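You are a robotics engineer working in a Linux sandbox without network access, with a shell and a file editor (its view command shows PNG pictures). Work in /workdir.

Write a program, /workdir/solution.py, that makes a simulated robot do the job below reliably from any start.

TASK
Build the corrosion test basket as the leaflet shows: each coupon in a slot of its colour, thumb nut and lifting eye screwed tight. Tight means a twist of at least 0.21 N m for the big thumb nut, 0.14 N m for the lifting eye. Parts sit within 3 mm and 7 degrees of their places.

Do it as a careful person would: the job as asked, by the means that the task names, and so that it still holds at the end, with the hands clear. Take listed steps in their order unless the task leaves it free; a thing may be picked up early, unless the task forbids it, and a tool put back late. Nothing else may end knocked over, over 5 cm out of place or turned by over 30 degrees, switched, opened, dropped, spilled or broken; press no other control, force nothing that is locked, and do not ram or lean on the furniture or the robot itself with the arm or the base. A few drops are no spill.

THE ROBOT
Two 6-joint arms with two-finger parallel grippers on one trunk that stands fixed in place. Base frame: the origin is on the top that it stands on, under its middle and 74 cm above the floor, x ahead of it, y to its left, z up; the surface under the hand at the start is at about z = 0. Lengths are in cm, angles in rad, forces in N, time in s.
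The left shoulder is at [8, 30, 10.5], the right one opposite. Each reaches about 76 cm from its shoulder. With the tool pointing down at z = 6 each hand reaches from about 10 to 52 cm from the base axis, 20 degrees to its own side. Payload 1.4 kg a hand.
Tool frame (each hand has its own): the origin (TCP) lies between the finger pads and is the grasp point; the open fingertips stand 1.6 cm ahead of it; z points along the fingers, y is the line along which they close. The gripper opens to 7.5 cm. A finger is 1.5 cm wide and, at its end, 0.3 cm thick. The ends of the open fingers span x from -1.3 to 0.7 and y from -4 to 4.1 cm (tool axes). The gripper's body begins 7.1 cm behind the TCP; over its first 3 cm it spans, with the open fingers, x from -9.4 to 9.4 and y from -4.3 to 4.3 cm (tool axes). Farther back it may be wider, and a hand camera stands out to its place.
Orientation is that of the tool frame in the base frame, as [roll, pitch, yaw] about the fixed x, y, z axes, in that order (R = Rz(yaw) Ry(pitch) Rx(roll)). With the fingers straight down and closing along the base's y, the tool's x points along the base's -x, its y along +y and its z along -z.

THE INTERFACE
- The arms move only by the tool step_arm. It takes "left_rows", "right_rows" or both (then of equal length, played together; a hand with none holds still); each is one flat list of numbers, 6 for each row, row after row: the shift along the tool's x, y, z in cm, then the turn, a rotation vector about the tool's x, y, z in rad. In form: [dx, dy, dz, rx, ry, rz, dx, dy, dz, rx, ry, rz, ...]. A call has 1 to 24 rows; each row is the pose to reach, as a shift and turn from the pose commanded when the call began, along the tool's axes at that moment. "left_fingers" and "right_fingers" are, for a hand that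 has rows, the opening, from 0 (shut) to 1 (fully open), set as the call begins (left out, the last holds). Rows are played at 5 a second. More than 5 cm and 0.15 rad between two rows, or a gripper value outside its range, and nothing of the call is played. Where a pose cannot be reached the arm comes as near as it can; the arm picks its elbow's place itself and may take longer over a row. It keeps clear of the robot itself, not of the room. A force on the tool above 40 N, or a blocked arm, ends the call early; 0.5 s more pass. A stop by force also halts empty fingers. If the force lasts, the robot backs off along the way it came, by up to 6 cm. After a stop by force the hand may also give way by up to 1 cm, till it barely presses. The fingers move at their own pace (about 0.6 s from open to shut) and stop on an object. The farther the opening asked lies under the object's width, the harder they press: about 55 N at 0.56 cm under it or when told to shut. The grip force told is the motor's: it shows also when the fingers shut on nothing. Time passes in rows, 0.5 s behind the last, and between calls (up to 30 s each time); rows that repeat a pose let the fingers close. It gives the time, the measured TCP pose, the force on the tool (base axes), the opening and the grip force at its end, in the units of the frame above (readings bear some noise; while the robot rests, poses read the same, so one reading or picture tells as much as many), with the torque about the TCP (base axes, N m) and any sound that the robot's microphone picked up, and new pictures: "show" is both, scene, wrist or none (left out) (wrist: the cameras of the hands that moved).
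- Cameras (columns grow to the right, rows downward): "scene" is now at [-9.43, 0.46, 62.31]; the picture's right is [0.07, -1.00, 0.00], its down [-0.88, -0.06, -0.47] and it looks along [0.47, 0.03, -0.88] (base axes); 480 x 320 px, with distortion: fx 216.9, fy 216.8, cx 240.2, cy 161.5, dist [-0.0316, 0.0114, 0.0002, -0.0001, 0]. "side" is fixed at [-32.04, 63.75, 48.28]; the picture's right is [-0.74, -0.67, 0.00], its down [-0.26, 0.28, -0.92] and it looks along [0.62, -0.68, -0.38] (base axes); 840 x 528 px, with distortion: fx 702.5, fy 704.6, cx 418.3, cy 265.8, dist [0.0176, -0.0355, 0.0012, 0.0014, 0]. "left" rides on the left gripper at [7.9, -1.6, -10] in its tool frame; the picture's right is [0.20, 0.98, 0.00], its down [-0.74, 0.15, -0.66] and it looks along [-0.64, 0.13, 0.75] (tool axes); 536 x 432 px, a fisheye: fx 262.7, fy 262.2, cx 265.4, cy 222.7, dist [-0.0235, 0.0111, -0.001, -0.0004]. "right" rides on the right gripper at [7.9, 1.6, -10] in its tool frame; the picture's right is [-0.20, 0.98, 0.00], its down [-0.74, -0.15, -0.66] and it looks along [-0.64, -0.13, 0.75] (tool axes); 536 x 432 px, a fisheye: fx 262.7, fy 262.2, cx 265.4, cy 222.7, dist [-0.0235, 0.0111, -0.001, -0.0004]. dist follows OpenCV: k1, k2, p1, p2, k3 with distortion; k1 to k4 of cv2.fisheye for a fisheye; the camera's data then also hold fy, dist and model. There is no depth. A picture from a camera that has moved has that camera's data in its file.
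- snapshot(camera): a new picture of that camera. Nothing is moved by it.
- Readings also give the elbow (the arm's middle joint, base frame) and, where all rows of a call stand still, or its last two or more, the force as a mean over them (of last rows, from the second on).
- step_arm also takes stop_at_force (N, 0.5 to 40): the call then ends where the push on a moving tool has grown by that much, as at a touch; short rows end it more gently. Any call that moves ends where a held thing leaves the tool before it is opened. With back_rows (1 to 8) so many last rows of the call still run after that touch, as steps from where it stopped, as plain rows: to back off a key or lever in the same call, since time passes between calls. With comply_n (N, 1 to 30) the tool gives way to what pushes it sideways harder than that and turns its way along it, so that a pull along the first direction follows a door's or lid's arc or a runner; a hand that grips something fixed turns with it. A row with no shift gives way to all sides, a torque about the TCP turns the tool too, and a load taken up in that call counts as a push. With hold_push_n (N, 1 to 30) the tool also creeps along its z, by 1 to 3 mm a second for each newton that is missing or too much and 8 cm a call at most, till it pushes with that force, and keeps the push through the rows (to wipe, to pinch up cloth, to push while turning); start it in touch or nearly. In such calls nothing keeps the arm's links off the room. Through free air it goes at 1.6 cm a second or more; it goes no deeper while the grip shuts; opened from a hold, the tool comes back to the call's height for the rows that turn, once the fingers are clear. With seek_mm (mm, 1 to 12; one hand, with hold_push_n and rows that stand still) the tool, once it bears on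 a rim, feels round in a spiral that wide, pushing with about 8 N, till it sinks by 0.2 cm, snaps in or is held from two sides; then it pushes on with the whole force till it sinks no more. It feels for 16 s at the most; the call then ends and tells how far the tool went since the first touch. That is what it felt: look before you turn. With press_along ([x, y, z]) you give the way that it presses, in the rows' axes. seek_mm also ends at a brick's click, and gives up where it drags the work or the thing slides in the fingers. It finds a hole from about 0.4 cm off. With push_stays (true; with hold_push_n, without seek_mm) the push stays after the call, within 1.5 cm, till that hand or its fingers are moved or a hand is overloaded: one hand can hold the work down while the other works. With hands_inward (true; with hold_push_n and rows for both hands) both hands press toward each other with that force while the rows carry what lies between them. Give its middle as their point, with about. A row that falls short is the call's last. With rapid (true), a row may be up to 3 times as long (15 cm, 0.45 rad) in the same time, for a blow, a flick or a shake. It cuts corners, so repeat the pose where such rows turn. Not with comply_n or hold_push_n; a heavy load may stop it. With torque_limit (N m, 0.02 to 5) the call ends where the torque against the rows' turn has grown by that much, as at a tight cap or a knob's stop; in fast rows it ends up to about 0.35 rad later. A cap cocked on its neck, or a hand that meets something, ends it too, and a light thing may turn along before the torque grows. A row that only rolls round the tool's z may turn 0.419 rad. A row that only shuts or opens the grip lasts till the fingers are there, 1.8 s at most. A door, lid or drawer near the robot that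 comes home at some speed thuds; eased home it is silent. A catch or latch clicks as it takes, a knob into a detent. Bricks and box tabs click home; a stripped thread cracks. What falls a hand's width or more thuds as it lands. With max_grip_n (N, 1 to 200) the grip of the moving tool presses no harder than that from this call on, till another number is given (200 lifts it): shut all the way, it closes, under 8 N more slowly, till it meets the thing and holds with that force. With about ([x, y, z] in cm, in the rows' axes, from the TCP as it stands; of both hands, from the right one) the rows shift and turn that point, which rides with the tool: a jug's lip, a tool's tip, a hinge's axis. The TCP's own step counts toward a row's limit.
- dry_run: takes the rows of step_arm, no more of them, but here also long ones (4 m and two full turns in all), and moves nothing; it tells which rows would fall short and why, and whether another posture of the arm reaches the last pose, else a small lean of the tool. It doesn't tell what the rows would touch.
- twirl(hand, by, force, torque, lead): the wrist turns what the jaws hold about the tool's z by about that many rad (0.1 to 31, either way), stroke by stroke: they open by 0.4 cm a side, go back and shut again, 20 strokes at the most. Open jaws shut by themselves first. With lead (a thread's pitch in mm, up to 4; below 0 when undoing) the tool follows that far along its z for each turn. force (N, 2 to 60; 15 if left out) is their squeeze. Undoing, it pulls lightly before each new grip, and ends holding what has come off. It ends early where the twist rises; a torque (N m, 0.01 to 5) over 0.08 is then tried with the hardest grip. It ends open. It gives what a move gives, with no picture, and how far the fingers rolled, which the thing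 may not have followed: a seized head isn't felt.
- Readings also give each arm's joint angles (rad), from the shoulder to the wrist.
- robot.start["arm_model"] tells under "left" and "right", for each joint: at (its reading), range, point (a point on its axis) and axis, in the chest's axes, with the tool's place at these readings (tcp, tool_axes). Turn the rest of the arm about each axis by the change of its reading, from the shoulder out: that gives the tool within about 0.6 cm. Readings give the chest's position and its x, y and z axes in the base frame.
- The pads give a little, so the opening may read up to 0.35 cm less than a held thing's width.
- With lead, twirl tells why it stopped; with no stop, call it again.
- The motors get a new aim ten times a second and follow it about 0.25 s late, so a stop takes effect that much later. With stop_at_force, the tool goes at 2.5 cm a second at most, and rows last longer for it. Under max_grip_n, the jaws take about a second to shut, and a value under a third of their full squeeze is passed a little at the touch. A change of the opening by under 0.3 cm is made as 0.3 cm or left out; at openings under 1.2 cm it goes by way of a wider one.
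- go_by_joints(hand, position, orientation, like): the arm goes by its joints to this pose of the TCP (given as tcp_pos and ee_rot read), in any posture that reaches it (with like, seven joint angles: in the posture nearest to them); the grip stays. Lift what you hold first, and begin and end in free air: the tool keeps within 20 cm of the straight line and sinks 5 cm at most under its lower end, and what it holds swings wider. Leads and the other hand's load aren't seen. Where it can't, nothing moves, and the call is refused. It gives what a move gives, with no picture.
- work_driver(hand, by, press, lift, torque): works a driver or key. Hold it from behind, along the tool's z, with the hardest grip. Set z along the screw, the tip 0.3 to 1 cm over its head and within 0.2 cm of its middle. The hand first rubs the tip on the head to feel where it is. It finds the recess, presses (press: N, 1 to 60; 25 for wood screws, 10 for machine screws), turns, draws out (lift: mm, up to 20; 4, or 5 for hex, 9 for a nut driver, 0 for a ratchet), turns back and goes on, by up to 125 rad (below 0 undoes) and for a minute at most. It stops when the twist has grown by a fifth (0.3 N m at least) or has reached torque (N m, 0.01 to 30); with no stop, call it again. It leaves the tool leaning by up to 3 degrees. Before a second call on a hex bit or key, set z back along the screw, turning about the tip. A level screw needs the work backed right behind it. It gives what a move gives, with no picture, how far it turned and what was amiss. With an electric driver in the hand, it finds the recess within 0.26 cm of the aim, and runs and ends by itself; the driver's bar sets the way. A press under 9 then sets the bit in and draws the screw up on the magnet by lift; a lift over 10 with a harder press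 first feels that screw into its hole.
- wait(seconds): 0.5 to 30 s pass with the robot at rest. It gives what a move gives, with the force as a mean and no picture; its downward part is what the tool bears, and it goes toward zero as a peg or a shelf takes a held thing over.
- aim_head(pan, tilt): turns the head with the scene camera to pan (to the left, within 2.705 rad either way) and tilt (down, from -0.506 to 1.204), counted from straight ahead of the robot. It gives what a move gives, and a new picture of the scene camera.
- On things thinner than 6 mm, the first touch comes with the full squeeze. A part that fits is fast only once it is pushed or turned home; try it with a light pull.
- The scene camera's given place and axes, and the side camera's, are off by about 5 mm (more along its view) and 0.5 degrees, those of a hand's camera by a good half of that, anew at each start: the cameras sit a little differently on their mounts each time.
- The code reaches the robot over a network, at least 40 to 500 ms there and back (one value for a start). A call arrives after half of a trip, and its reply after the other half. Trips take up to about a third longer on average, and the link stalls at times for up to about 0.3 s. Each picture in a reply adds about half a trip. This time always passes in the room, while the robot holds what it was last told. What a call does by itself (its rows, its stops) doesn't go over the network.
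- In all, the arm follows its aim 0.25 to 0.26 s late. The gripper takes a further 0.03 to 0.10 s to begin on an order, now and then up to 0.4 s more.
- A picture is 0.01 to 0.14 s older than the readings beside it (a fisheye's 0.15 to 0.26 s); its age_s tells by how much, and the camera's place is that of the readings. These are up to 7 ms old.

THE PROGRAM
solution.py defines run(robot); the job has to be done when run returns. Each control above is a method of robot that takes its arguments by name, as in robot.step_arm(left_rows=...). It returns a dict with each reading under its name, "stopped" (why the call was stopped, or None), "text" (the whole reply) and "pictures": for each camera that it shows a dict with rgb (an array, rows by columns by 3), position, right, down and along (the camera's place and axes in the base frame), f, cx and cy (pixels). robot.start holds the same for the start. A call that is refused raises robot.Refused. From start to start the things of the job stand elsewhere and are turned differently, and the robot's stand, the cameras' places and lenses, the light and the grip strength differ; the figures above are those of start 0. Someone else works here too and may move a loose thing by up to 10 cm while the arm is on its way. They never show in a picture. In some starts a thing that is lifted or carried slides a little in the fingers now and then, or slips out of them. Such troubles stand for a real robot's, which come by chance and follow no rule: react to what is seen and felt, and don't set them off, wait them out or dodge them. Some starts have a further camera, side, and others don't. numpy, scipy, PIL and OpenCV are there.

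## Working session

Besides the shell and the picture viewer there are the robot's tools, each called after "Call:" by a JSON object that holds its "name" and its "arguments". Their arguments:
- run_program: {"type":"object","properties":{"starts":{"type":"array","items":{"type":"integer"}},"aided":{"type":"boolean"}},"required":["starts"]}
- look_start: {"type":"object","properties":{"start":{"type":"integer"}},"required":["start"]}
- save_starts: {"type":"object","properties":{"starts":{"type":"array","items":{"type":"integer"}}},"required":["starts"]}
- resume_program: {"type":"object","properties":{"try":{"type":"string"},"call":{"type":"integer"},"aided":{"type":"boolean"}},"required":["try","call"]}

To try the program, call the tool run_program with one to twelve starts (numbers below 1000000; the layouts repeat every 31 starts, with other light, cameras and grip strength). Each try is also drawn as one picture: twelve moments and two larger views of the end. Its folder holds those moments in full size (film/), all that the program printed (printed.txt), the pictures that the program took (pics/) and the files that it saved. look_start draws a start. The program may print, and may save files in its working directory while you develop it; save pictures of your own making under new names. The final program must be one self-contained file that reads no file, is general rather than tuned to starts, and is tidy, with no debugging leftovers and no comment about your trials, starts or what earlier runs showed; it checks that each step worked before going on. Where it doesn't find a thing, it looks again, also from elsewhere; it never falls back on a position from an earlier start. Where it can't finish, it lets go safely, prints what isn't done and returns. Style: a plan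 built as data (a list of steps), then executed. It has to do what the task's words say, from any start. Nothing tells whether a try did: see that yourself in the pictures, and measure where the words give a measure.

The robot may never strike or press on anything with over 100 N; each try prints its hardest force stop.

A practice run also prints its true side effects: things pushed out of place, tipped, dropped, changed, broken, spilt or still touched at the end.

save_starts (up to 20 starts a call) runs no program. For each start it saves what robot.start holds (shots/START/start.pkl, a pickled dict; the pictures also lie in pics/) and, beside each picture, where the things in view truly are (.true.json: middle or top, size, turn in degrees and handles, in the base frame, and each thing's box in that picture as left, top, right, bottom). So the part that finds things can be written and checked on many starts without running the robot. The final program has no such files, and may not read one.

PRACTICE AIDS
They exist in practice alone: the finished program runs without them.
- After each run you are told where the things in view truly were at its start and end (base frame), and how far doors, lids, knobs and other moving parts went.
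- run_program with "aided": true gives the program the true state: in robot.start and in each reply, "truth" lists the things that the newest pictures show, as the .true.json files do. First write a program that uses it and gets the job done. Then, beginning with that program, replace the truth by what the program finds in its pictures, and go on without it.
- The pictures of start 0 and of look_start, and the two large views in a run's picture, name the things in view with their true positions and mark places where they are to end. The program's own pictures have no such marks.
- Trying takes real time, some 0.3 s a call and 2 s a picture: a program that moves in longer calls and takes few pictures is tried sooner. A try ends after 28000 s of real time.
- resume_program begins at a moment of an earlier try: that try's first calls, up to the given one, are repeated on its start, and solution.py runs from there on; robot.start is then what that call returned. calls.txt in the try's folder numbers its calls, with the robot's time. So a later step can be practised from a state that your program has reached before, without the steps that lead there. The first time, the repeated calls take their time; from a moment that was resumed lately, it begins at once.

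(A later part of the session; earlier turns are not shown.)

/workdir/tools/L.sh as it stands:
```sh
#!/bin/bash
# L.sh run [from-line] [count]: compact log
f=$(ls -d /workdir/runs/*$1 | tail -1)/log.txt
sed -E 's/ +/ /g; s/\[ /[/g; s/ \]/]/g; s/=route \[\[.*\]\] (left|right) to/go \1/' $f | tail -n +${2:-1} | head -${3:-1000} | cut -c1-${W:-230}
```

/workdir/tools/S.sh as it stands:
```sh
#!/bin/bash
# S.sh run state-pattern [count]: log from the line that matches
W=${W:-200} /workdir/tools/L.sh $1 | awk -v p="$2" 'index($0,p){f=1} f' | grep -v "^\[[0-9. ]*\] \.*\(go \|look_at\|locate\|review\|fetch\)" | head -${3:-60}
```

```bash
cd /workdir && W=170 tools/S.sh 024_start3 "fit eye" 200 | tail -n +58; cat runs/024_start3/printed.txt | tail -5
```

```text
[448 917.7] ..=push_to 0.81 to -0.30 rel [0.02 -0.1 0.51 -0.85 1.4 0.42] F [-2. -2.1 0.8]
[449 919.1] ..=push_to -0.24 to 1.50 rel [0.2 0.09 1.26 0.27 -0.22 0.29] F [-0.5 0. -2.]
[451 922.7] ..=settle None miss [-0.05 -0.05 -0.06] rot [-0.08 0.09 0.14] droop [1 4 0 -5 3 5]
[452 924.9] ..=push_to 0.27 to -0.30 rel [-0.19 -0.08 -0.03 -0.37 0.49 -0.08] F [2.1 3.9 -0.8]
[453 926.2] ..=push_to 0.39 to -0.45 rel [-0.16 -0.13 -0.06 -0.42 0.45 -0.08] F [0.8 3.1 -1.8]
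[453 926.2] .let_go eye
[455 928.3] ..=fingers None tcp [16.49 -5.49 17.3] lean 87 gap 3.95 F [-0.2 -0.8 0.3] lag [1 5 -1 -4 5 3]
[457 930.1] fit24 sight_foot share 0.87 n 41 moved [0.01 0.26 -0.03 0.46 0.37 0.4]
[457 930.1] ..=see True right foot est [16.24 -4.23 -0.02] yaw 24.3 tilt 0.5 TRUE [17.1, -3.9, 7.4] z0 0.0 yaw 26.0 tilt 0
[457 930.1] fit25 <genexpr>_eye share 0.14 n 9 moved [0.08 -0.01 -0.04 0.03 0.49 -0.14]
[457 930.1] fit26 <genexpr>_eye share 0.73 n 46 moved [-0.03 0. -0.06 0.28 -0.23 3.43]
[457 930.1] .=see True right eye est [16.35 -4.3 14.08] yaw -170.7 tilt 0.5 local [0. 0. 14.1 0. 0. 165.01] TRUE [17.1, -3.9, 16.5] z0 14.1 yaw -168.0 tilt 0
[458 930.1] foot [17.1, -3.9, 7.4] yaw 26.0 tilt 0; nut [17.1, -3.9, 12.7] yaw 25.0 tilt 0; eye [17.1, -3.9, 16.5] yaw -168.0 tilt 0
[458 930.1] STATE 458 screw eye
[458 930.1] screw <screw eye>
[461 939.1] fit27 sight_foot share 0.82 n 75 moved [-0.11 0.06 0.07 0.4 0.26 0.59]
[461 939.1] .=see True right foot est [16.3 -4.22 0.07] yaw 24.6 tilt 0.5 TRUE [17.1, -3.9, 7.4] z0 0.0 yaw 26.0 tilt 0
[463 943.9] .=settle None miss [0.07 -0.02 -0.05] rot [0.25 0.07 -0.18] droop [2 -3 4 -6 0 0]
[464 945.4] .=fingers None tcp [16.44 -4.35 15.22] lean 5 gap 1.99 F [-0.1 -0.9 -0.4] lag [3 -5 6 -9 2 -2]
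[465 946.9] .=sweep None tcp [16.36 -4.33 15.22] lean 5 gap 1.99 F [0.1 -1.4 -1.] lag [2 -8 8 -12 2 -6] M 0.08 tw 0.04
[466 948.1] .=fingers None tcp [16.36 -4.33 15.22] lean 5 gap 5.21 F [0.2 -0.7 -0.1] lag [2 -8 8 -12 2 -6]
[467 951.4] .=sweep None tcp [16.56 -4.2 15.21] lean 5 gap 5.21 F [-0.4 1. 0.2] lag [4 -7 6 -3 1 0] M -0.04 tw -0.05
[468 953.1] .=fingers None tcp [16.49 -4.37 15.2] lean 5 gap 1.99 F [0.3 0.7 -0.5] lag [4 -8 7 -12 1 1]
[469 954.8] .=sweep None tcp [16.42 -4.41 15.17] lean 5 gap 1.99 F [0.2 -0.7 -0.2] lag [2 -3 0 -8 -1 -9] M 0.06 tw 0.04
[470 956.4] .=sweep None tcp [16.36 -4.41 15.13] lean 5 gap 1.99 F [1.5 -0.4 -0.3] lag [3 -4 0 -6 -3 -8] M -0.01 tw 0.00
[471 958.1] .=sweep None tcp [16.29 -4.36 15.14] lean 4 gap 1.99 F [0.4 -0.8 -0.1] lag [2 -8 4 -9 -4 -11] M 0.03 tw 0.04
[472 959.8] .=sweep None tcp [16.28 -4.3 15.1] lean 4 gap 1.99 F [0.5 -1.6 -1.2] lag [2 -9 3 -8 -2 -7] M 0.04 tw 0.03
[473 961.1] .=fingers None tcp [16.31 -4.28 15.11] lean 4 gap 5.21 F [0.9 0.2 -0.7] lag [2 -9 4 -7 -2 -8]
[474 964.3] .=sweep None tcp [16.53 -4.23 15.27] lean 5 gap 5.21 F [-0.3 -0.5 -0.4] lag [1 -5 7 -5 5 0] M 0.02 tw -0.02
[475 965.8] .=fingers None tcp [16.48 -4.38 15.28] lean 5 gap 1.99 F [-0.4 -0.8 0.5] lag [2 -4 6 -11 3 1]
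[476 967.5] .=sweep None tcp [16.37 -4.4 15.26] lean 5 gap 1.99 F [0.6 -0.7 -0.9] lag [0 -2 3 -10 1 -9] M -0.03 tw -0.00
[477 969.1] .=sweep None tcp [16.36 -4.41 15.22] lean 5 gap 1.99 F [2.4 -0.7 -0.7] lag [-1 -2 1 -8 3 -9] M 0.04 tw 0.03
[478 970.8] .=sweep None tcp [16.28 -4.32 15.2] lean 4 gap 1.99 F [0.9 -0.5 -0.5] lag [-1 -8 7 -11 0 -11] M 0.05 tw 0.05
[479 972.5] .=sweep None tcp [16.25 -4.29 15.18] lean 4 gap 1.99 F [0. -1.1 -0.1] lag [-1 -8 6 -10 0 -7] M 0.06 tw 0.03
[480 973.8] .=fingers None tcp [16.27 -4.29 15.18] lean 4 gap 5.18 F [0.6 -0.4 -0.3] lag [0 -8 6 -10 0 -8]
[481 977.0] .=sweep None tcp [16.63 -4.24 15.22] lean 5 gap 5.18 F [-0.3 -0.2 -1.] lag [7 -8 8 -6 1 -3] M -0.01 tw -0.02
[482 978.5] .=fingers None tcp [16.49 -4.37 15.23] lean 5 gap 1.99 F [0.5 0.4 0.] lag [4 -6 6 -11 1 1]
[483 980.2] .=sweep None tcp [16.46 -4.46 15.22] lean 5 gap 1.99 F [0.4 1.5 -0.3] lag [2 -4 3 -11 4 -6] M -0.01 tw -0.01
[484 981.8] .=sweep None tcp [16.39 -4.48 15.2] lean 5 gap 1.99 F [1.5 0.5 -0.4] lag [3 -4 2 -10 0 -6] M 0.03 tw 0.02
[485 983.5] .=sweep None tcp [16.24 -4.36 15.15] lean 4 gap 1.99 F [1. -1.4 -0.3] lag [-1 -9 6 -12 -3 -12] M -0.01 tw 0.02
[486 985.1] .=sweep None tcp [16.24 -4.27 15.15] lean 5 gap 1.99 F [0.7 -1.2 -0.4] lag [-3 -6 3 -7 1 -3] M -0.03 tw -0.03
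[487 986.6] .=fingers None tcp [16.24 -4.25 15.16] lean 4 gap 5.18 F [0.1 -0.5 -1.6] lag [-2 -6 3 -7 0 -1]
[488 989.9] .=sweep None tcp [16.54 -4.28 15.3] lean 5 gap 5.18 F [1. -0.1 -0.6] lag [4 -4 7 -7 1 0] M 0.0 tw -0.03
[489 991.5] .=fingers None tcp [16.49 -4.37 15.29] lean 5 gap 1.99 F [0.3 1.3 -0.9] lag [4 -3 5 -9 1 2]
[490 993.2] .=sweep None tcp [16.41 -4.44 15.29] lean 5 gap 1.99 F [1.3 0.1 0.5] lag [-1 0 1 -10 4 -12] M 0.04 tw 0.05
[491 994.9] .=sweep None tcp [16.35 -4.46 15.23] lean 5 gap 1.99 F [0.9 -0.3 0.1] lag [0 -2 2 -9 3 -4] M 0.0 tw -0.01
[492 996.5] .=sweep None tcp [16.23 -4.37 15.21] lean 4 gap 1.99 F [1.2 -2. -1.6] lag [-1 -4 3 -10 -1 -3] M 0.03 tw -0.00
[493 998.2] .=sweep None tcp [16.23 -4.27 15.22] lean 5 gap 1.99 F [-0.6 -1.1 0.4] lag [-4 -6 7 -11 4 -2] M -0.07 tw -0.06
[494 999.5] .=fingers None tcp [16.25 -4.28 15.22] lean 4 gap 5.18 F [0.3 0.1 -0.7] lag [-1 -8 7 -12 0 -3]
[495 1002.9] .=sweep None tcp [16.41 -4.18 15.26] lean 5 gap 5.18 F [1.8 2.1 1.4] lag [-1 -3 4 -2 2 1] M 0.04 tw -0.01
[496 1004.4] .=fingers None tcp [16.44 -4.37 15.25] lean 5 gap 1.99 F [-0.3 1. 1.] lag [2 -3 3 -9 1 0]
[497 1006.0] .=sweep None tcp [16.4 -4.36 15.22] lean 5 gap 1.96 F [-0.2 0.2 0.2] lag [-1 0 -1 -4 5 -2] M 0.01 tw -0.02
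[498 1007.7] .=sweep None tcp [16.32 -4.32 15.21] lean 5 gap 1.96 F [0.2 1.5 -0.1] lag [-2 -2 2 -5 1 -8] M 0.0 tw 0.01
[499 1009.4] .=sweep None tcp [16.34 -4.33 15.16] lean 5 gap 1.96 F [-0.9 -2. -0.5] lag [1 -4 2 -5 0 -7] M -0.01 tw -0.00
[500 1011.0] .=sweep None tcp [16.39 -4.36 15.14] lean 5 gap 1.96 F [-1.1 -1.3 -1.2] lag [4 -2 -1 -2 1 -12] M 0.02 tw 0.04
[501 1012.3] .=fingers None tcp [16.39 -4.35 15.14] lean 5 gap 5.18 F [-0.2 -0.1 -0.3] lag [2 -2 -1 -2 3 -10]
[502 1015.5] .=sweep None tcp [16.51 -4.18 15.35] lean 5 gap 5.18 F [0.5 1. 0.6] lag [2 -6 11 -8 1 -1] M -0.02 tw -0.03
[503 1017.0] .=fingers None tcp [16.42 -4.34 15.37] lean 5 gap 1.99 F [-0.3 -0.1 -0.4] lag [1 -5 10 -14 1 2]
[504 1018.6] .=sweep None tcp [16.46 -4.38 15.28] lean 5 gap 1.99 F [0. -0.8 1.8] lag [3 -2 4 -8 2 -6] M 0.04 tw 0.02
[505 1020.3] .=sweep None tcp [16.36 -4.39 15.26] lean 5 gap 1.99 F [0.7 0.6 0.3] lag [2 -3 5 -10 -2 -10] M 0.04 tw 0.04
[506 1022.0] .=sweep None tcp [16.34 -4.37 15.25] lean 4 gap 1.99 F [-1.1 -1.1 -0.1] lag [2 -7 8 -11 -2 -15] M 0.03 tw 0.06
[507 1023.6] .=sweep None tcp [16.35 -4.31 15.25] lean 5 gap 1.99 F [-0.3 -0.9 -0.4] lag [2 -7 8 -11 1 -5] M 0.01 tw 0.00
[508 1024.9] .=fingers None tcp [16.36 -4.31 15.25] lean 4 gap 5.18 F [0.6 0. 0.4] lag [3 -7 8 -11 -1 -7]
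[509 1028.2] .=sweep None tcp [16.55 -4.13 15.33] lean 5 gap 5.18 F [-0.1 0. -0.8] lag [3 -5 9 -3 2 2] M -0.03 tw -0.05
[510 1029.8] .=fingers None tcp [16.48 -4.35 15.31] lean 5 gap 1.99 F [-1.2 -0.9 -0.1] lag [3 -4 7 -10 1 2]
[511 1031.5] .=sweep None tcp [16.43 -4.41 15.28] lean 5 gap 1.99 F [1.2 0.4 -0.1] lag [1 -1 2 -8 3 -3] M 0.0 tw -0.01
[512 1033.2] .=sweep None tcp [16.34 -4.42 15.28] lean 5 gap 1.99 F [0.7 -1.6 -1.9] lag [0 -4 6 -12 1 -10] M 0.04 tw 0.04
[513 1035.0] .=sweep None tcp [16.33 -4.36 15.26] lean 4 gap 1.99 F [1.3 -0.4 1.3] lag [2 -9 10 -14 -2 -10] M 0.02 tw 0.03
[514 1036.6] .=sweep None tcp [16.37 -4.31 15.22] lean 4 gap 1.99 F [-1.5 -2.4 0.3] lag [4 -8 7 -10 -1 -11] M -0.01 tw 0.02
[515 1037.9] .=fingers None tcp [16.34 -4.3 15.23] lean 5 gap 5.18 F [1. -0.2 -0.5] lag [1 -7 7 -10 1 -9]
[516 1041.2] .=sweep None tcp [16.63 -4.24 15.29] lean 5 gap 5.18 F [-0.1 -0.7 -0.8] lag [5 -8 11 -8 5 3] M -0.02 tw -0.05
[517 1042.6] .=fingers None tcp [16.54 -4.39 15.29] lean 5 gap 1.99 F [0.1 -0.1 -0.6] lag [4 -8 11 -15 4 0]
[518 1044.3] .=sweep None tcp [16.51 -4.49 15.28] lean 5 gap 1.99 F [1.2 0.1 -0.9] lag [4 -3 5 -13 4 -6] M -0.01 tw -0.00
[519 1045.9] .=sweep None tcp [16.31 -4.47 15.26] lean 5 gap 1.99 F [1. 0.5 1.3] lag [0 -3 4 -13 0 -8] M 0.02 tw 0.02
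[520 1047.6] .=sweep None tcp [16.22 -4.36 15.23] lean 4 gap 1.99 F [0.7 -0.6 -1.3] lag [-1 -8 8 -15 -2 -6] M 0.08 tw 0.04
[521 1049.2] .=sweep None tcp [16.26 -4.27 15.22] lean 5 gap 1.99 F [0.1 -0.9 0.] lag [-3 -7 7 -5 2 -34] M 0.23 tw 0.25
[522 1050.5] .=fingers None tcp [16.29 -4.22 15.22] lean 5 gap 5.21 F [0. 0.4 0.] lag [-3 -7 7 -5 2 -17]
[523 1053.7] .=sweep None tcp [16.57 -4.12 15.3] lean 5 gap 5.21 F [-1.1 -0.5 0.3] lag [4 -6 9 -3 2 -1] M -0.02 tw -0.04
[524 1055.4] .=fingers None tcp [16.44 -4.34 15.31] lean 5 gap 1.99 F [0.7 0.8 0.1] lag [1 -7 10 -14 1 3]
[525 1056.7] .=sweep None tcp [16.38 -4.32 15.31] lean 5 gap 1.99 F [-0.1 -1.8 0.6] lag [-2 2 1 -11 1 -39] M 0.34 tw 0.34
[526 1058.0] .=fingers None tcp [16.37 -4.43 15.32] lean 5 gap 5.21 F [-0.6 -1.2 -1.5] lag [0 1 3 -12 1 -11]
[528 1059.8] fit28 sight_foot share 0.77 n 86 moved [-0.05 0.03 0.08 0.1 0.23 -1.88]
[528 1059.8] ..=see True right foot est [16.26 -4.2 0.08] yaw 22.3 tilt 0.2 TRUE [16.9, -3.9, 7.4] z0 0.0 yaw 24.0 tilt 0
[528 1059.8] fit29 <genexpr>_eye share 0.15 n 9 moved [0.01 0.01 0.02 -0.56 0.08 -1.25]
[528 1059.8] fit30 <genexpr>_eye share 0.38 n 23 moved [-0. -0. -0.01 0.38 -0.01 -4.14]
[528 1059.8] .=see False right eye est [16.32 -4.19 13.38] yaw 149.2 tilt 0.2 local [0. 0. 13.3 0. 0. 126.99] TRUE [16.9, -3.9, 16.0] z0 13.6 yaw -170.0 tilt 0
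[530 1064.2] fit31 sight_foot share 0.96 n 153 moved [-0.03 -0.06 0.14 0.22 0.4 -1.33]
[530 1064.2] ...=see True right foot est [16.29 -4.08 0.11] yaw 22.4 tilt 0.5 TRUE [16.9, -3.9, 7.4] z0 0.0 yaw 24.0 tilt 0
[530 1064.2] fit32 <genexpr>_eye share 0.14 n 8 moved [-0.06 -0.02 0.03 0.27 -0.38 -0.12]
[530 1064.2] fit33 <genexpr>_eye share 0.46 n 27 moved [-0.05 -0.06 0.08 0.56 0.41 0.7]
[530 1064.2] ..=see True right eye est [16.4 -4.08 13.41] yaw 149.4 tilt 0.5 local [0. 0. 13.3 0. 0. 126.99] TRUE [16.9, -3.9, 16.0] z0 13.6 yaw -170.0 tilt 0
[531 1064.2] foot [16.9, -3.9, 7.4] yaw 24.0 tilt 0; nut [16.9, -3.9, 12.7] yaw 23.0 tilt 0; eye [16.9, -3.9, 16.0] yaw -170.0 tilt 0
```

```bash
cd /workdir && cat src/a_geom.py src/b_kin.py src/e1_parts.py
```

```text
import cv2
import numpy as np
from scipy.spatial import ConvexHull
from scipy.spatial.transform import Rotation

# ---------------------------------------------------------------- geometry
# Lengths are in cm, angles in rad; a pose is a 4 x 4 matrix.

PI = np.pi
DEG = PI / 180
UP = np.array([0.0, 0.0, 1.0])


def pose(xyz=(0, 0, 0), rotvec=(0, 0, 0)):
    T = np.eye(4)
    T[:3, :3] = cv2.Rodrigues(np.array(rotvec, float))[0]
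    T[:3, 3] = xyz
    return T


def at(x, y, z=0.0, yaw=0.0):
    return pose((x, y, z), (0, 0, yaw))


def inv(T):
    out = np.eye(4)
    out[:3, :3] = T[:3, :3].T
    out[:3, 3] = -T[:3, :3].T @ T[:3, 3]
    return out


def apply(T, points):
    return np.asarray(points, float) @ T[:3, :3].T + T[:3, 3]


def twist(T):
    """Shift and rotation vector of a pose; the inverse of pose()."""
    return np.r_[T[:3, 3], Rotation.from_matrix(T[:3, :3]).as_rotvec()]


def moved(T, shift):
    return pose(shift) @ T


def between(A, B, share):
    step = twist(inv(A) @ B) * share
    return A @ pose(step[:3], step[3:])


def yaw_of(T):
    return np.arctan2(T[1, 0], T[0, 0])


def tilt_of(T):
    return np.arccos(np.clip(T[2, 2], -1, 1))


def wrap(angle, period=2 * PI):
    return (angle + period / 2) % period - period / 2


def polar(radius, angle, z=0.0):
    return np.array([radius * np.cos(angle), radius * np.sin(angle), z])


def norm(v):
    return float(np.linalg.norm(v))


def turned(T, centre, angle):
    """The pose T turned about the upright line through centre."""
    return at(*centre[:2], 0, angle) @ at(*-centre[:2]) @ T


def tool(xyz, yaw, lean=0.0):
    """Tool pose with its camera looking toward yaw and its fingers leaning that way from straight down."""
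    return at(*xyz, yaw) @ pose(rotvec=(0, PI - lean, 0))


# ---------------------------------------------------------------- the arms' build
# Joint angles here: turn, shoulder, elbow, wrist pitch, wrist swing, roll.

SHOULDERS = {"left": np.array([6.0, 30.0, 10.5]), "right": np.array([6.0, -30.0, 10.5])}
UPPER_ARM, FOREARM, FOREARM_BEND, WRIST = 26.4, np.hypot(24.5, 6.0), np.arctan2(6.0, 24.5), 7.4
WRIST_TO_TCP = np.array([4.4, 0.0, 16.63])
POINT_DOWN = np.diag([-1.0, 1.0, -1.0])
JOINT_LOW = np.array([-2.4, -1.0, 0.5, -1.536, -1.45, -2.059])
JOINT_HIGH = np.array([2.4, 2.0, 3.0, 1.536, 1.45, 2.059])


def forward(side, q):
    """Tool pose of joint angles q, or a stack of poses of a stack of angles."""
    turn, shoulder, elbow, wrist, swing, roll = np.asarray(q, float).T
    pitch = shoulder + elbow + wrist - PI
    fore = shoulder + elbow - FOREARM_BEND
    out = 2 + UPPER_ARM * np.sin(shoulder) + FOREARM * np.sin(fore) - WRIST * np.sin(pitch)
    up = UPPER_ARM * np.cos(shoulder) + FOREARM * np.cos(fore) - WRIST * np.cos(pitch)
    R = Rotation.from_euler("ZYX", np.stack([turn, pitch, swing], -1)).as_matrix()
    R = R @ Rotation.from_rotvec(roll[..., None] * UP).as_matrix() @ POINT_DOWN
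    T = np.zeros(R.shape[:-2] + (4, 4))
    T[..., :3, :3], T[..., 3, 3] = R, 1
    T[..., :3, 3] = SHOULDERS[side] + np.stack([out * np.cos(turn), out * np.sin(turn), up], -1) + R @ WRIST_TO_TCP
    return T


def inverse(side, T):
    """Joint angles of a tool pose or a stack of them, limits aside. Beyond its length the arm is stretched out."""
    x, y, z = np.moveaxis(T[..., :3, 3] - T[..., :3, :3] @ WRIST_TO_TCP - SHOULDERS[side], -1, 0)
    turn = np.arctan2(y, x)
    M, c, s = T[..., :3, :3] @ POINT_DOWN, np.cos(turn)[..., None], np.sin(turn)[..., None]
    ahead, aside = c * M[..., 0, :] + s * M[..., 1, :], c * M[..., 1, :] - s * M[..., 0, :]
    pitch, roll = np.arctan2(ahead[..., 2], M[..., 2, 2]), np.arctan2(aside[..., 0], aside[..., 1])
    swing = np.arcsin(np.clip(-aside[..., 2], -1, 1))
    out, up = np.hypot(x, y) - 2 + WRIST * np.sin(pitch), z + WRIST * np.cos(pitch)
    span = np.hypot(out, up)
    corner = lambda a, b, opposite: np.arccos(np.clip((a * a + b * b - opposite ** 2) / (2 * a * b), -1, 1))
    shoulder = np.arctan2(out, up) - corner(UPPER_ARM, span, FOREARM)
    elbow = PI + FOREARM_BEND - corner(UPPER_ARM, FOREARM, span)
    return np.stack([turn, shoulder, elbow, PI + pitch - shoulder - elbow, swing, roll], -1)


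def gravity_torques(q):
    """Rough weight moments (N m) about the shoulder, the elbow and the wrist."""
    upper = UPPER_ARM * np.sin(q[..., 1])
    fore = FOREARM * np.sin(q[..., 1] + q[..., 2] - FOREARM_BEND)
    hand = 10 * np.sin(q[..., 1] + q[..., 2] + q[..., 3])
    return 0.098 * np.stack([3.2 * upper + 1.95 * fore + hand, 1.95 * fore + hand, hand], -1)


# One finger, with y counted from its pad: the outline that its camera sees, its convex pieces, and balls that fill it.
FINGER_OUTLINE = np.array([[0.647, 2.097, -4.467], [0.648, 0.753, -1.238], [0.654, 0.271, 1.449],
                           [0.616, 0.02, 1.51], [-0.588, -0.033, 1.341], [-4.179, 0.164, -2.624]])
FINGER_KNEE = [(0.68, 0.05, -1.3), (0.68, 0.78, -1.3), (-3.1, 0.05, -1.3), (-3.1, 0.6, -1.3)]
FINGER_PIECES = [FINGER_KNEE + [(0.68, 0, 1.55), (-0.5, 0, 1.55), (0.68, 0.28, 1.55), (-0.5, 0.28, 1.55)],
                 FINGER_KNEE + [(0.9, 0.3, -7.2), (0.8, 2.9, -6), (0.9, 2.8, -7.2), (-9, 0.3, -6), (-9, 1.5, -6)]]
FINGER_BALLS = np.array(
    [(0.5, 0.14, 1.42, 0.18), (-0.3, 0.14, 1.42, 0.18), (0.4, 0.22, 0.7, 0.26), (-0.9, 0.22, 0.7, 0.24)]
    + [(x, 0.28, -0.1, 0.3) for x in (0.4, -0.6, -1.6)] + [(x, 0.38, -1.2, 0.4) for x in (0.3, -0.6, -1.6, -2.6)]
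    + [(x, 0.6, -2.3, 0.6) for x in (0.1, -1.1, -2.3, -3.4)] + [(x, 0.9, -3.7, 0.85) for x in (-0.1, -1.7, -3.3, -4.8)]
    + [(x, 1.35, -5.6, 1.3) for x in (-0.5, -2.5, -4.5)] + [(x, 0.9, -5.5, 0.9) for x in (-6.4, -8, -9.6)])
# The rail, the motors, the camera's stalk and the camera of the right hand.
BODY_BALLS = np.array(
    [(x, y, -8.3, 1.25) for x in (-0.4, -2.6, -5.4, -8.2) for y in (-3.8, -1.9, 0, 1.9, 3.8)]
    + [(-4.4, 0, z, 3.3) for z in (-11.5, -14.5, -17.5)] + [(-4.4, 0, -22, 4.5)]
    + [(x, 0.6 + 0.12 * x, -12.4 + 0.12 * x, 0.7) for x in (-0.5, 1, 2.5, 4, 5.5)] + [(8.6, 1.75, -10.9, 1.9)])


def hand_balls(side, gap):
    finger = FINGER_BALLS + [0, gap / 2, 0, 0]
    return np.r_[finger, finger * [1, -1, 1, 1], BODY_BALLS * [1, 1 if side == "right" else -1, 1, 1]]


# ---------------------------------------------------------------- the parts
# Each part has its origin in the middle of its underside, z up.

REDDER, BLUER, PALER = (0.7, -0.7, 0), (-0.7, 0, 0.7), (1.2, 0, -0.9)
AXIS = np.zeros(3)
ROD_TOP = 14.8
SLOT_RADIUS, HOLE_RADIUS, PIN = 3.6, 4.6, polar(4.2, -PI / 2)
HOLE_ANGLES = (90 * DEG, 210 * DEG, 330 * DEG)
EYE_RING = 3.03


def finger_edges(gap):
    edges = []
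    for side in (1, -1):
        corners = (FINGER_OUTLINE + [0, gap / 2, 0]) * [1, side, 1]
        for i, (count, trim) in enumerate(((8, 0.4), (7, 0.3), (1, 0), (3, 0.25), (10, 0.4))):
            edges.append(line(corners[i], corners[i + 1], None, count, trim))
    return np.concatenate(edges)


def hand_solids(gap):
    hulls = [ConvexHull((np.array(piece) + [0, gap / 2, 0]) * [1, side, 1]).equations * [1, 1, 1, -1]
             for piece in FINGER_PIECES for side in (1, -1)]
    return hulls + [block((-10, -6, -20), (1.2, 6, -6.6))]


def unhidden(eye, edges, *solids):
    edges = np.concatenate(edges)
    return edges[~hidden(eye, edges[:, :3], solids, 0.0)]


def rod_edges(eye, low=1.8):
    """The foot's rod from the height low up."""
    return np.r_[flanks(eye, AXIS, 0.4, low, ROD_TOP - 0.2, None, int(1.5 * (ROD_TOP - low)) + 2),
                 near_arc(eye, (0, 0, ROD_TOP), 0.36, None, 4, 0.55, far=True)]


def foot_edges(eye):
    pin = [flanks(eye, PIN, 0.28, 1.5, 3.0, REDDER, 4), near_arc(eye, PIN + 1.5 * UP, 0.28, REDDER, 3, 0.6),
           near_arc(eye, PIN + 3.0 * UP, 0.26, REDDER, 4, 0.6, far=True)]
    plate = unhidden(eye, [ring((0, 0, 1.5), 5.985, RED, 60)] + pin, prism(0.55, 1.6, ROD_TOP))
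    return np.r_[plate, rod_edges(eye)]


def carrier_marks():
    z, inner, outer, half = 1.82, 2.446, 4.76, 0.73
    mark = np.concatenate(
        [line((inner, -half, z), (outer, -half, z), dark(BLUE)), line((outer, half, z), (inner, half, z), dark(BLUE))]
        + [line((x, a, z), (x, b, z), dark(BLUE), 1) for x, a, b in
           ((outer, -half, -0.3), (outer, 0.3, half), (inner, half, 0.3), (inner, -0.3, -half))])
    return np.concatenate([placed(at(0, 0, 0, i * PI / 3), mark) for i in range(6)]
                          + [ring(polar(HOLE_RADIUS, a, z), 0.894, dark(GREY), 16) for a in HOLE_ANGLES]
                          + [ring(PIN + z * UP, 0.755, REDDER, 20), ring((0, 0, 1.8), 5.6, RED, 48)])


CARRIER_MARKS = carrier_marks()


def carrier_edges(eye):
    return np.r_[unhidden(eye, [CARRIER_MARKS], prism(1.3, 1.8, 3.65)), ring((0, 0, 3.6), 0.45, dark(GREY), 12)]


def keeper_edges(eye):
    plate = [ring((0, 0, 0.8), 5.6, RED, 48)] + [ring(polar(HOLE_RADIUS, a, 0.8), 0.4, dark(GREY), 12) for a in HOLE_ANGLES]
    return np.r_[unhidden(eye, plate, prism(1.3, 0.8, 2.45)), ring((0, 0, 2.4), 0.45, dark(GREY), 12),
                 near_arc(eye, (0, 0, 2.4), 1.19, GREY, 6)]


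def tube_edges(eye, radius, height, mix, bore):
    return np.r_[flanks(eye, AXIS, radius, 0, height, mix, max(1, int(2.5 * height))),
                 near_arc(eye, 0.04 * UP, radius, mix, 10), near_arc(eye, height * UP, radius, mix, 14, far=True),
                 near_arc(eye, height * UP, radius, GREY, 10), ring(height * UP, bore, dark(GREY), 10)]


def sleeve_edges(eye):
    return tube_edges(eye, 0.89, 3.98, BLUER, 0.47)


def nut_edges(eye):
    return tube_edges(eye, 1.57, 1.29, dark(BLUE), 0.425)


def washer_edges(eye):
    return np.r_[ring(0.5 * UP, 1.24, GREY, 24), ring(0.5 * UP, 0.5, dark(GREY), 12)]


def guard_edges(eye):
    return np.r_[flanks(eye, AXIS, 0.5, 0.15, 7.0, None, 14), near_arc(eye, 0.05 * UP, 0.45, None, 5, 0.6),
                 near_arc(eye, 7.05 * UP, 0.5, GREY, 5), near_arc(eye, 8.05 * UP, 0.15, None, 1, 0.1, far=True)]


def coupon_edges(eye):
    """The edges of the coupon's outline."""
    half, centre = np.array([0.99, 0.145, 3.5]), 3.5 * UP
    facing = lambda axis, sign: sign * (eye - centre)[axis] > half[axis]
    edges = []
    for along, a, b in ((0, 1, 2), (1, 2, 0), (2, 0, 1)):
        for sa in (1, -1):
            for sb in (1, -1):
                if facing(a, sa) != facing(b, sb):
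                    middle, run = centre.copy(), np.eye(3)[along] * half[along]
                    middle[[a, b]] += sa * half[a], sb * half[b]
                    edges.append(line(middle - run, middle + run, None, (8, 1, 14)[along], 0.2))
    return np.concatenate(edges)


def eye_edges(eye):
    """The collar's outline, and the ring's: a hoop of round bar in the xz plane."""
    a = np.arange(28) * 2 * PI / 28
    radial, along = np.c_[np.cos(a), 0 * a, np.sin(a)], np.c_[-np.sin(a), 0 * a, np.cos(a)]
    core = EYE_RING * UP + 1.22 * radial
    outward = np.cross(along, eye - core)
    outward /= np.linalg.norm(outward, axis=1, keepdims=True)
    hoop = np.r_[edge_rows(core + 0.33 * outward, along, PALER), edge_rows(core - 0.33 * outward, -along, PALER)]
    face = block((-1.5, -0.35, 1.6), (1.5, 0.35, 2.4))
    collar = [flanks(eye, AXIS, 1.0, 0, 1.6, PALER, 6), near_arc(eye, AXIS, 1.0, PALER, 10, far=eye[2] < 0)]
    if eye[2] < 0:
        collar[1][:, 3:6] *= -1
    return np.r_[unhidden(eye, [hoop], prism(1.15, -0.1, 1.9)), unhidden(eye, collar, face)]


def rack_edges(eye):
    corners = [(-12.8, -5.5, 1.8), (12.8, -5.5, 1.8), (12.8, 5.5, 1.8), (-12.8, 5.5, 1.8)]
    return np.concatenate([line(corners[i], corners[(i + 1) % 4], RED, count, 0.4)
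                           for i, count in enumerate((40, 20, 40, 20))])


def cylinder(radius, low, high, x=0.0, y=0.0):
    """A block of a part's shape: middle x and y, half length, half width, corner radius, bottom and top."""
    return x, y, 0, 0, radius, low, high


def slab(half_length, half_width, low, high):
    return 0, 0, half_length, half_width, 0, low, high


KINDS = {
    "foot": (foot_edges, [cylinder(6, 0, 1.5), cylinder(0.3, 1.5, 3, *PIN[:2]), cylinder(0.4, 1.5, ROD_TOP)]),
    "carrier": (carrier_edges, [cylinder(5.6, 0, 1.8), cylinder(1.2, 1.8, 3.6)]),
    "sleeve": (sleeve_edges, [cylinder(0.9, 0, 4)]),
    "coupon": (coupon_edges, [slab(1, 0.15, 0, 7)]),
    "guard": (guard_edges, [cylinder(0.5, 0, 7.1), cylinder(0.3, 7.1, 8.1)]),
    "keeper": (keeper_edges, [cylinder(5.6, 0, 0.8), cylinder(1.2, 0.8, 2.4)]),
    "washer": (washer_edges, [cylinder(1.25, 0, 0.5)]),
    "nut": (nut_edges, [cylinder(1.6, 0, 1.3)]),
    "eye": (eye_edges, [cylinder(1.05, 0, 1.8), slab(1.55, 0.35, 1.8, 4.6)]),
    "rack": (rack_edges, [slab(12.8, 5.5, 0, 1.8)]),
}
EYE_LYING = pose((0, 2.25, 1.41), (103 * DEG, 0, 0))


def distances(points, blocks):
    """Distance from each point to each block; a block's row is followed by its yaw."""
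    x, y, half_x, half_y, radius, low, high, yaw = blocks.T
    dx, dy, z = points[..., 0, None] - x, points[..., 1, None] - y, points[..., 2, None]
    u, v = np.abs(dx * np.cos(yaw) + dy * np.sin(yaw)) - half_x, np.abs(dy * np.cos(yaw) - dx * np.sin(yaw)) - half_y
    level = np.hypot(np.maximum(u, 0), np.maximum(v, 0)) + np.minimum(np.maximum(u, v), 0) - radius
    upright = np.maximum(low - z, z - high)
    return np.hypot(np.maximum(level, 0), np.maximum(upright, 0)) + np.minimum(np.maximum(level, upright), 0)


class Thing:
    """A part or the rack. Its pose is kept relative to what bears it: another thing, a hand, or the bench (None).

    posture is the way it rests on the bench: its pose above the place that it takes there.
    origin and target, each a relative pose and a bearer, tell where a hand took it and is to put it."""

    def __init__(self, name, kind, local, bearer=None):
        self.name, self.kind, self.local, self.bearer = name, kind, local, bearer
        self.edges, self.shape = KINDS[kind]
        self.sighted, self.posture = False, np.eye(4)
        self.origin = self.target = None

    @property
    def held(self):
        return self.bearer is not None and not isinstance(self.bearer, Thing)

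    @property
    def pose(self):
        return self.local if self.bearer is None else self.bearer.pose @ self.local

    @property
    def middle(self):
        return apply(self.pose, (self.shape[-1][-1] if self.kind != "foot" else 2) / 2 * UP)

    @property
    def lying(self):
        return tilt_of(self.pose) > 0.3

    @property
    def root(self):
        return self.bearer.root if isinstance(self.bearer, Thing) else self

    def solids(self, T):
        return [solid_at(T, prism(r, low, high, x, y) if r else block((-hx, -hy, low), (hx, hy, high)))
                for x, y, hx, hy, r, low, high in self.shape]

    def blocks(self):
        T = self.pose
        if self.lying:
            balls = self.balls()
            return [(*cylinder(r, z - r, z + r, x, y), 0) for (x, y, z), r in zip(apply(T, balls[:, :3]), 1.2 * balls[:, 3])]
        return [(*apply(T, (x, y, 0))[:2], hx, hy, r, low + T[2, 3], high + T[2, 3], yaw_of(T))
                for x, y, hx, hy, r, low, high in self.shape]

    def balls(self):
        """Balls along the rims of its blocks, in its own axes."""
        balls = []
        for x, y, hx, hy, r, low, high in self.shape:
            size = min(max(hy, r), (high - low) / 2, 0.9)
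            count = 1 if r <= size else int(4 * r) + 2
            plan = [polar(r - size, 2 * PI * i / count) for i in range(count)] if r else [(hx - size, 0, 0), (size - hx, 0, 0)]
            for z in np.linspace(low + size, high - size, int((high - low - 2 * size) / 1.2 + 1.8)):
                balls += [(x + px, y + py, z, size) for px, py, _ in plan]
        return np.array(balls)
```

```bash
cd /workdir && cat src/j_skills.py src/k_job.py
```

```text
# ---------------------------------------------------------------- handling the parts

PECKS = [np.zeros(3)] * 2 + [polar(radius, i * 2 * PI / count + radius) for radius, count in ((0.17, 6), (0.33, 8))
                             for i in range(count)]
PITCH = 0.125
WIGGLES = np.array([0, 2, -2, 4, -4, 6, -6, 9, -9]) * DEG


class Builder:
    """Carries out the steps of the plan."""

    def __init__(self, robot):
        self.robot, self.bench = robot, Bench(robot)
        self.eyes, self.planner = Eyes(self.bench), Planner(self.bench)
        self.things, self.arms = self.bench.things, list(self.bench.arms.values())
        self.plan = []

    # ------------------------------------------------------------ finding things

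    def begin(self):
        """Calibrates the hand cameras, finds everything and has a close look at it."""
        for arm in self.arms:
            if not self.eyes.find_mount(arm, View(self.robot.start["pictures"][arm.side])):
                self.eyes.find_mount(arm, arm.look())
            arm.follow(np.linspace(arm.joints, PARKED * [0, 1, 1, 1, 1, 1], 6)[1:])
            self.bench.park(arm)
        self.survey(list(LOOKS))
        small = sorted((self.things[name] for name in ("sleeve", "nut", "eye")), key=lambda thing: -thing.middle[1])
        left = [thing for thing in small if thing.middle[1] > 0]
        metals = {}
        for thing in [self.things[name] for name in ("keeper", "carrier", "foot")] + left + [self.things["rack"]] + small[len(left):]:
            arm, view = self.locate(thing)
            if thing.kind in ("carrier", "rack"):
                metals[thing.kind] = self.sort_by_metal(arm, view, thing)
        return [f"coupon {metals['rack'][metals['carrier'].index(slot)] + 1}" for slot in range(6)]

    def sort_by_metal(self, arm, view, thing):
        """The numbers of the two copper, the two brass and the two steel slots or coupons."""
        tints = self.eyes.tints(arm, view, thing)
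        for arm, T in self.planner.viewpoints(thing, self.arms)[1:5] + [(None, None)]:
            redness, greenness = tints.T
            by_redness = np.argsort(-redness)
            order = sorted(by_redness[:4], key=lambda i: greenness[i] - redness[i]) + list(by_redness[4:])
            if -np.diff(redness[by_redness])[3] > 0.25 and np.diff((greenness - redness)[order])[1] > 0.08 and np.isfinite(tints).all():
                return [int(i) for pair in np.reshape(order, (3, 2)) for i in sorted(pair)]
            if arm:
                self.bench.go(arm, T)
                view = self.eyes.look(arm, thing)
                if self.eyes.see(arm, view, thing):
                    fresh = self.eyes.tints(arm, view, thing)
                    tints = np.where(np.isnan(fresh), tints, fresh)
        raise Trouble(f"cannot tell the colours on the {thing.name}")

    def survey(self, names, avoid=()):
        """Finds these things roughly, by their colours in the head camera's picture."""
        for arm in self.arms:
            self.bench.park(arm)
        missing = list(names)
        for pan, tilt in HEAD_AIMS:
            self.robot.aim_head(pan=pan, tilt=tilt)
            survey = self.eyes.scene()
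            others = [thing for thing in self.things.values() if thing.root.name not in missing]
            survey.explain([row for thing in others for row in thing.blocks()])
            for name in list(missing):
                places = [T for T, likeness in survey.candidates(name)
                          if likeness > 0.25 and all(norm(T[:2, 3] - place) > 2 for place in avoid)]
                if places:
                    thing = self.bench.add(name, places[0], EYE_LYING if name == "eye" else None)
                    survey.explain([row for member in self.bench.family(thing) for row in member.blocks()])
                    missing.remove(name)
            if not missing:
                if len(names) == len(LOOKS):
                    self.bench.clutter = survey.clutter()
                return
        raise Trouble("cannot find the " + ", ".join(missing))

    def look_at(self, thing, arms, tries=2):
        """Looks at a thing from above, and from elsewhere if it is not seen. Returns the arm and its view, or None."""
        for arm, T in self.planner.viewpoints(thing, arms)[:tries]:
            self.bench.go(arm, T, None if self.bench.borne_by(arm) else Arm.OPEN)
            view = self.eyes.look(arm, thing)
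            if self.eyes.see(arm, view, thing):
                return arm, view
            if self.eyes.scene().is_bare(thing.middle):
                break
        return None

    def locate(self, thing):
        """Has a close look at a thing on the bench, and searches for it if it is not where it was."""
        wrong = []
        for attempt in range(3):
            seen = self.look_at(thing, self.arms)
            if seen:
                return seen
            wrong += [thing.middle[:2]] * (attempt > 0)
            self.survey([thing.name], wrong)
        raise Trouble(f"cannot make out the {thing.name}")

    def review(self):
        """Finds again whatever has left its place on the bench."""
        scene = self.eyes.scene()
        gone = [thing for thing in self.bench.borne_by(None) if scene.is_bare(thing.middle)]
        if gone:
            self.survey([thing.name for thing in gone])
        for thing in gone:
            self.locate(thing)

    # ------------------------------------------------------------ taking and leaving

    def pick(self, thing, grip, bearer):
        """Takes hold of a thing that is to go on bearer and lifts it, unless it turns out to stand elsewhere."""
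        arm, handle, planned = grip.arm, HANDLES[thing.kind], thing.pose
        rise, target = 3.0 if thing.lying else handle.hover, grip.goal if bearer is None else inv(bearer.pose) @ grip.goal
        self.bench.go(arm, moved(planned @ grip.hold, rise * UP), handle.width + 1.8)
        if not self.eyes.see(arm, self.eyes.look(arm, thing), thing.root):
            self.locate(thing.root)
            return
        change = twist(inv(planned) @ thing.pose)
        if norm(change[:3]) > 1.2 or norm(change[3:]) > 0.2:
            return
        T = thing.pose @ grip.hold
        if not arm.aim_known:
            arm.settle(moved(T, rise * UP), PAD, 1.0)
        arm.straight(T, moved(T, rise * UP), pace=0.8)
        arm.settle(T, PAD, 0.15)
        arm.fingers(0, handle.squeeze, 5)
        if not handle.fits(arm.gap):
            raise Trouble(f"the fingers missed the {thing.name}")
        thing.origin, thing.target = (thing.local, thing.bearer), (target, bearer)
        off = twist(inv(arm.pose) @ thing.pose @ grip.hold) * [1, 0, 1, 0, 1, 0]
        thing.local, thing.bearer, arm.load = pose(off[:3], off[3:]) @ inv(grip.hold), arm, handle.weight
        arm.straight(moved(arm.pose, 3.0 * UP), pace=0.7)

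    def check_hold(self, thing):
        """Makes sure that the hand still has the thing, and sees how. Returns the picture."""
        arm = thing.bearer
        view = arm.look()
        if not HANDLES[thing.kind].fits(arm.gap):
            raise Trouble(f"the {thing.name} has slipped out of the fingers")
        self.eyes.see(arm, view, thing)
        return view

    def let_go(self, thing):
        """Opens the fingers where the thing rests at its target, and backs away."""
        arm, handle, T = thing.bearer, HANDLES[thing.kind], thing.bearer.pose
        arm.load = 0.0
        arm.play([arm.command_for(arm.joints)[0]] * 2)
        arm.fingers(handle.width + 0.9, rows=2)
        thing.local, thing.bearer = thing.target
        self.bench.withdraw(arm, T, handle.hover)

    def set_down(self, thing):
        """Stands a held thing at its target on the bench."""
        arm, goal = thing.bearer, thing.target[0]
        self.bench.go(arm, moved(goal, 3.0 * UP) @ inv(thing.local))
        self.check_hold(thing)
        T = goal @ inv(thing.local)
        arm.straight(moved(T, -0.25 * UP), moved(T, 3.0 * UP), pace=0.5)
        self.let_go(thing)
        self.bench.add(thing.name, goal @ inv(thing.posture))

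    def fetch(self, step):
        """Takes the step's part in a grip that suits its place, after putting it down more handily if need be."""
        thing, base = self.things[step.part], self.things[step.on]
        for _ in range(7):
            if thing.held and thing.target[1] is base:
                return
            if thing.held:
                self.set_down(thing)
                self.locate(thing)
            self.review()
            goal = base.pose @ step.seat
            grip = direct = self.planner.direct(thing, goal, step.depth + 0.8)[0]
            if direct.merit < 1.2 and thing.bearer is None:
                grip = max(direct, self.planner.detour(thing, goal, step.depth + 0.8), key=lambda grip: grip.merit)
            if not grip.merit:
                raise Trouble(f"no grip suits the {thing.name}")
            self.pick(thing, grip, base if grip is direct else None)
        raise Trouble(f"cannot get hold of the {thing.name}")

    # ------------------------------------------------------------ putting together

    def take_aim(self, thing, depth):
        """Sees the held part and its place in one picture, and brings it over that place."""
        arm, (seat, base) = thing.bearer, thing.target
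        for T in self.planner.aiming_poses(arm, thing, base.pose @ seat @ at(0, 0, depth))[:3]:
            self.bench.go(arm, T)
            if self.eyes.see(arm, self.check_hold(thing), base.root):
                return self.bench.approach(arm, base.pose @ seat @ at(0, 0, depth + 1.0) @ inv(thing.local))
        raise Trouble(f"the {base.name} is not where it was")

    def push_to(self, arm, thing, seat, height, pace):
        """Lowers the held part along the upright of its seat; returns by how much it stays above that height."""
        now = apply(inv(seat), thing.pose[:3, 3])[2]
        arm.straight(seat @ at(0, 0, height) @ inv(thing.local), seat @ at(0, 0, now) @ inv(thing.local), pace)
        return apply(inv(seat), thing.pose[:3, 3])[2] - height

    def enter(self, arm, thing, seat, height):
        """Holds the part just above the height at which it meets its guide, and tries whether it goes in."""
        T = seat @ at(0, 0, height + 0.35) @ inv(thing.local)
        arm.straight(T, pace=1.0)
        arm.settle(T, thing.local[:3, 3], 0.1)
        return self.push_to(arm, thing, seat, height - 1.0, 0.25) < 0.62

    def insert(self, thing, step):
        """Lowers the held part into its place; where it does not go in at once, tries a little to each side."""
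        arm, (seat, base) = thing.bearer, thing.target
        for attempt, peck in enumerate(PECKS):
            if attempt < 2:
                self.take_aim(thing, step.depth)
            goal = moved(base.pose @ seat, peck)
            if self.enter(arm, thing, goal, step.depth):
                break
            self.push_to(arm, thing, goal, step.depth + 0.8, 0.6)
        else:
            raise Trouble(f"the {thing.name} does not go into its place")
        for height in np.arange(step.depth - 3.5, step.catch + 0.9, -2.5):
            if self.push_to(arm, thing, goal, height, 0.8) > 1.0:
                raise Trouble(f"the {thing.name} sticks on the rod")
        if step.catch:
            goal = next((goal @ at(0, 0, 0, yaw) for yaw in WIGGLES
                         if self.enter(arm, thing, goal @ at(0, 0, 0, yaw), step.catch)), goal)
        if self.push_to(arm, thing, goal, -0.45, 0.5) > 1.1:
            raise Trouble(f"the {thing.name} does not go home")

    def confirm(self, arm, thing):
        if not (self.eyes.see(arm, arm.look(), thing) or self.look_at(thing, [arm], 3)):
            raise Trouble(f"the {thing.name} is not seen in its place")

    def fit(self, step):
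        """Puts a part in its place."""
        thing = self.things[step.part]
        if thing.bearer is not self.things[step.on]:
            self.fetch(step)
            self.insert(thing, step)
            self.let_go(thing)
        self.confirm(min(self.arms, key=lambda arm: arm.parked), thing)

    def sweep(self, arm, frame, hold, start, end):
        """Takes the tool round the upright of frame, from one angle to another."""
        angles = np.linspace(start, end, int(abs(end - start) / 0.3) + 2)[1:]
        arm.follow([arm.solve(frame @ at(0, 0, 0, angle) @ hold) for angle in angles], rapid=True)

    def screw(self, step):
        """Screws the part down in half turns, with smaller steps as the twist rises, until it is well past tight."""
        thing, base = self.things[step.part], self.things[step.on]
        grip = self.planner.stroke(thing, base.pose @ step.seat)
        if not grip.merit:
            raise Trouble(f"no hand can turn the {thing.name}")
        arm, hold, heading = grip.arm, grip.hold, np.arctan2(-grip.hold[0, 1], grip.hold[1, 1])
        angle = wrap(yaw_of(inv(step.seat) @ thing.local) - heading, PI) if thing.kind == "eye" else PI / 2
        self.bench.go(arm, base.pose @ step.seat @ at(0, 0, 0, angle) @ hold, STROKE_GAP)
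        if not self.eyes.see(arm, arm.look(), base):
            self.locate(base)
            raise Trouble(f"the {base.name} is not where it was")
        frame, torque, strained = base.pose @ step.seat, 0.0, 0.0
        arm.settle(frame @ at(0, 0, 0, angle) @ hold, PAD)
        for _ in range(int(2 * step.depth / PITCH) + 8):
            arm.fingers(0, 60, 3)
            while angle > 1e-6 - PI / 2:
                turn = min(PI / 4 if torque < 0.5 * step.torque else 0.14, angle + PI / 2)
                self.sweep(arm, frame, hold, angle, angle - turn)
                angle, torque = angle - turn, arm.twisting()
                thing.local = at(*thing.local[:3, 3], yaw_of(step.seat) + heading + angle)
                strained = (strained + turn) * (torque > 1.2 * step.torque)
                if strained > 0.2 and (torque > step.torque + 0.15 or strained > 1.0):
                    arm.fingers(STROKE_GAP, rows=2)
                    thing.local[:3, 3] = step.seat[:3, 3]
                    self.bench.withdraw(arm, arm.pose, 3.0)
                    return self.confirm(arm, thing)
            arm.fingers(STROKE_GAP, rows=2)
            self.sweep(arm, frame, hold, angle, PI / 2)
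            angle = PI / 2
        raise Trouble(f"the {thing.name} does not get tight")

    def stand(self, step):
        """Stands the foot where both hands can work on it."""
        foot = self.things[step.part]
        for _ in range(4):
            if foot.held:
                self.set_down(foot)
                return self.locate(foot)
            self.review()
            grip = self.planner.station(self.plan[1:])[0]
            if grip is None:
                return None
            self.pick(foot, grip, None)
        raise Trouble("cannot get hold of the foot")

    # ------------------------------------------------------------ carrying out a step

    def recover(self, step):
        """Gets the hands clear after a mishap, and finds out what has become of the step's part."""
        thing, arm = self.things[step.part], min(self.arms, key=lambda arm: arm.parked)
        handle = HANDLES[thing.kind]
        if not thing.held:
            if not arm.parked:
                arm.fingers(max(arm.gap, handle.width + 1.2))
                self.bench.withdraw(arm, arm.pose, handle.hover)
            return
        places = [(local if bearer is None else bearer.pose @ local, local, bearer) for local, bearer in (thing.target, thing.origin)]
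        under = [place for place in places if norm((place[0] - thing.pose)[:2, 3]) < 2.5]
        if handle.fits(arm.gap):
            rise = places[0][0][2, 3] + step.depth + 1.0 - thing.pose[2, 3]
            if under and rise > 0:
                arm.straight(moved(arm.pose, rise * UP), pace=0.8)
            return
        arm.load = 0.0
        if under:
            thing.local, thing.bearer = under[0][1:]
        else:
            thing.local, thing.bearer = at(*thing.middle[:2], 0, yaw_of(thing.pose)) @ thing.posture, None
        self.bench.withdraw(arm, arm.pose, handle.hover)
        if thing.bearer is None:
            self.bench.add(thing.name, thing.pose @ inv(thing.posture))
            self.locate(thing)

    def perform(self, step):
        for attempts_left in range(4, -1, -1):
            try:
                return getattr(self, step.action)(step)
            except Trouble:
                if not attempts_left:
                    raise
                self.recover(step)

    def finish(self):
        """Takes both hands away."""
        for arm in self.arms:
            self.bench.park(arm)




# ---------------------------------------------------------------- the plan

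class Step:
    """One line of the leaflet. seat is the part's place on the part that it goes on.

    It meets its guide at depth above the seat, and a pin or the rods' tips at catch above it."""

    def __init__(self, action, part, on=None, seat=None, depth=0.0, catch=0.0, torque=None):
        self.action, self.part, self.on, self.seat = action, part, on, seat
        self.depth, self.catch, self.torque = depth, catch, torque


def make_plan(coupon_for_slot):
    return [
        Step("stand", "foot"),
        Step("fit", "carrier", "foot", at(0, 0, 1.5), depth=13.3, catch=1.5),
        Step("fit", "sleeve", "foot", at(0, 0, 5.1), depth=9.7),
        *[Step("fit", coupon, "carrier", at(*polar(SLOT_RADIUS, i * PI / 3, 0.4), i * PI / 3), depth=1.4)
          for i, coupon in enumerate(coupon_for_slot)],
        *[Step("fit", f"guard rod {i + 1}", "carrier", at(*polar(HOLE_RADIUS, angle, 0.4)), depth=1.4)
          for i, angle in enumerate(HOLE_ANGLES)],
        Step("fit", "keeper", "foot", at(0, 0, 9.1), depth=5.7, catch=0.9),
        Step("fit", "washer", "foot", at(0, 0, 11.5), depth=3.3),
        Step("fit", "nut", "foot", at(0, 0, 12.85), depth=1.95),
        Step("screw", "nut", "foot", at(0, 0, 12.0), depth=0.85, torque=0.21),
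        Step("fit", "eye", "foot", at(0, 0, 14.1), depth=0.7),
        Step("screw", "eye", "foot", at(0, 0, 13.3), depth=0.8, torque=0.14),
    ]
```

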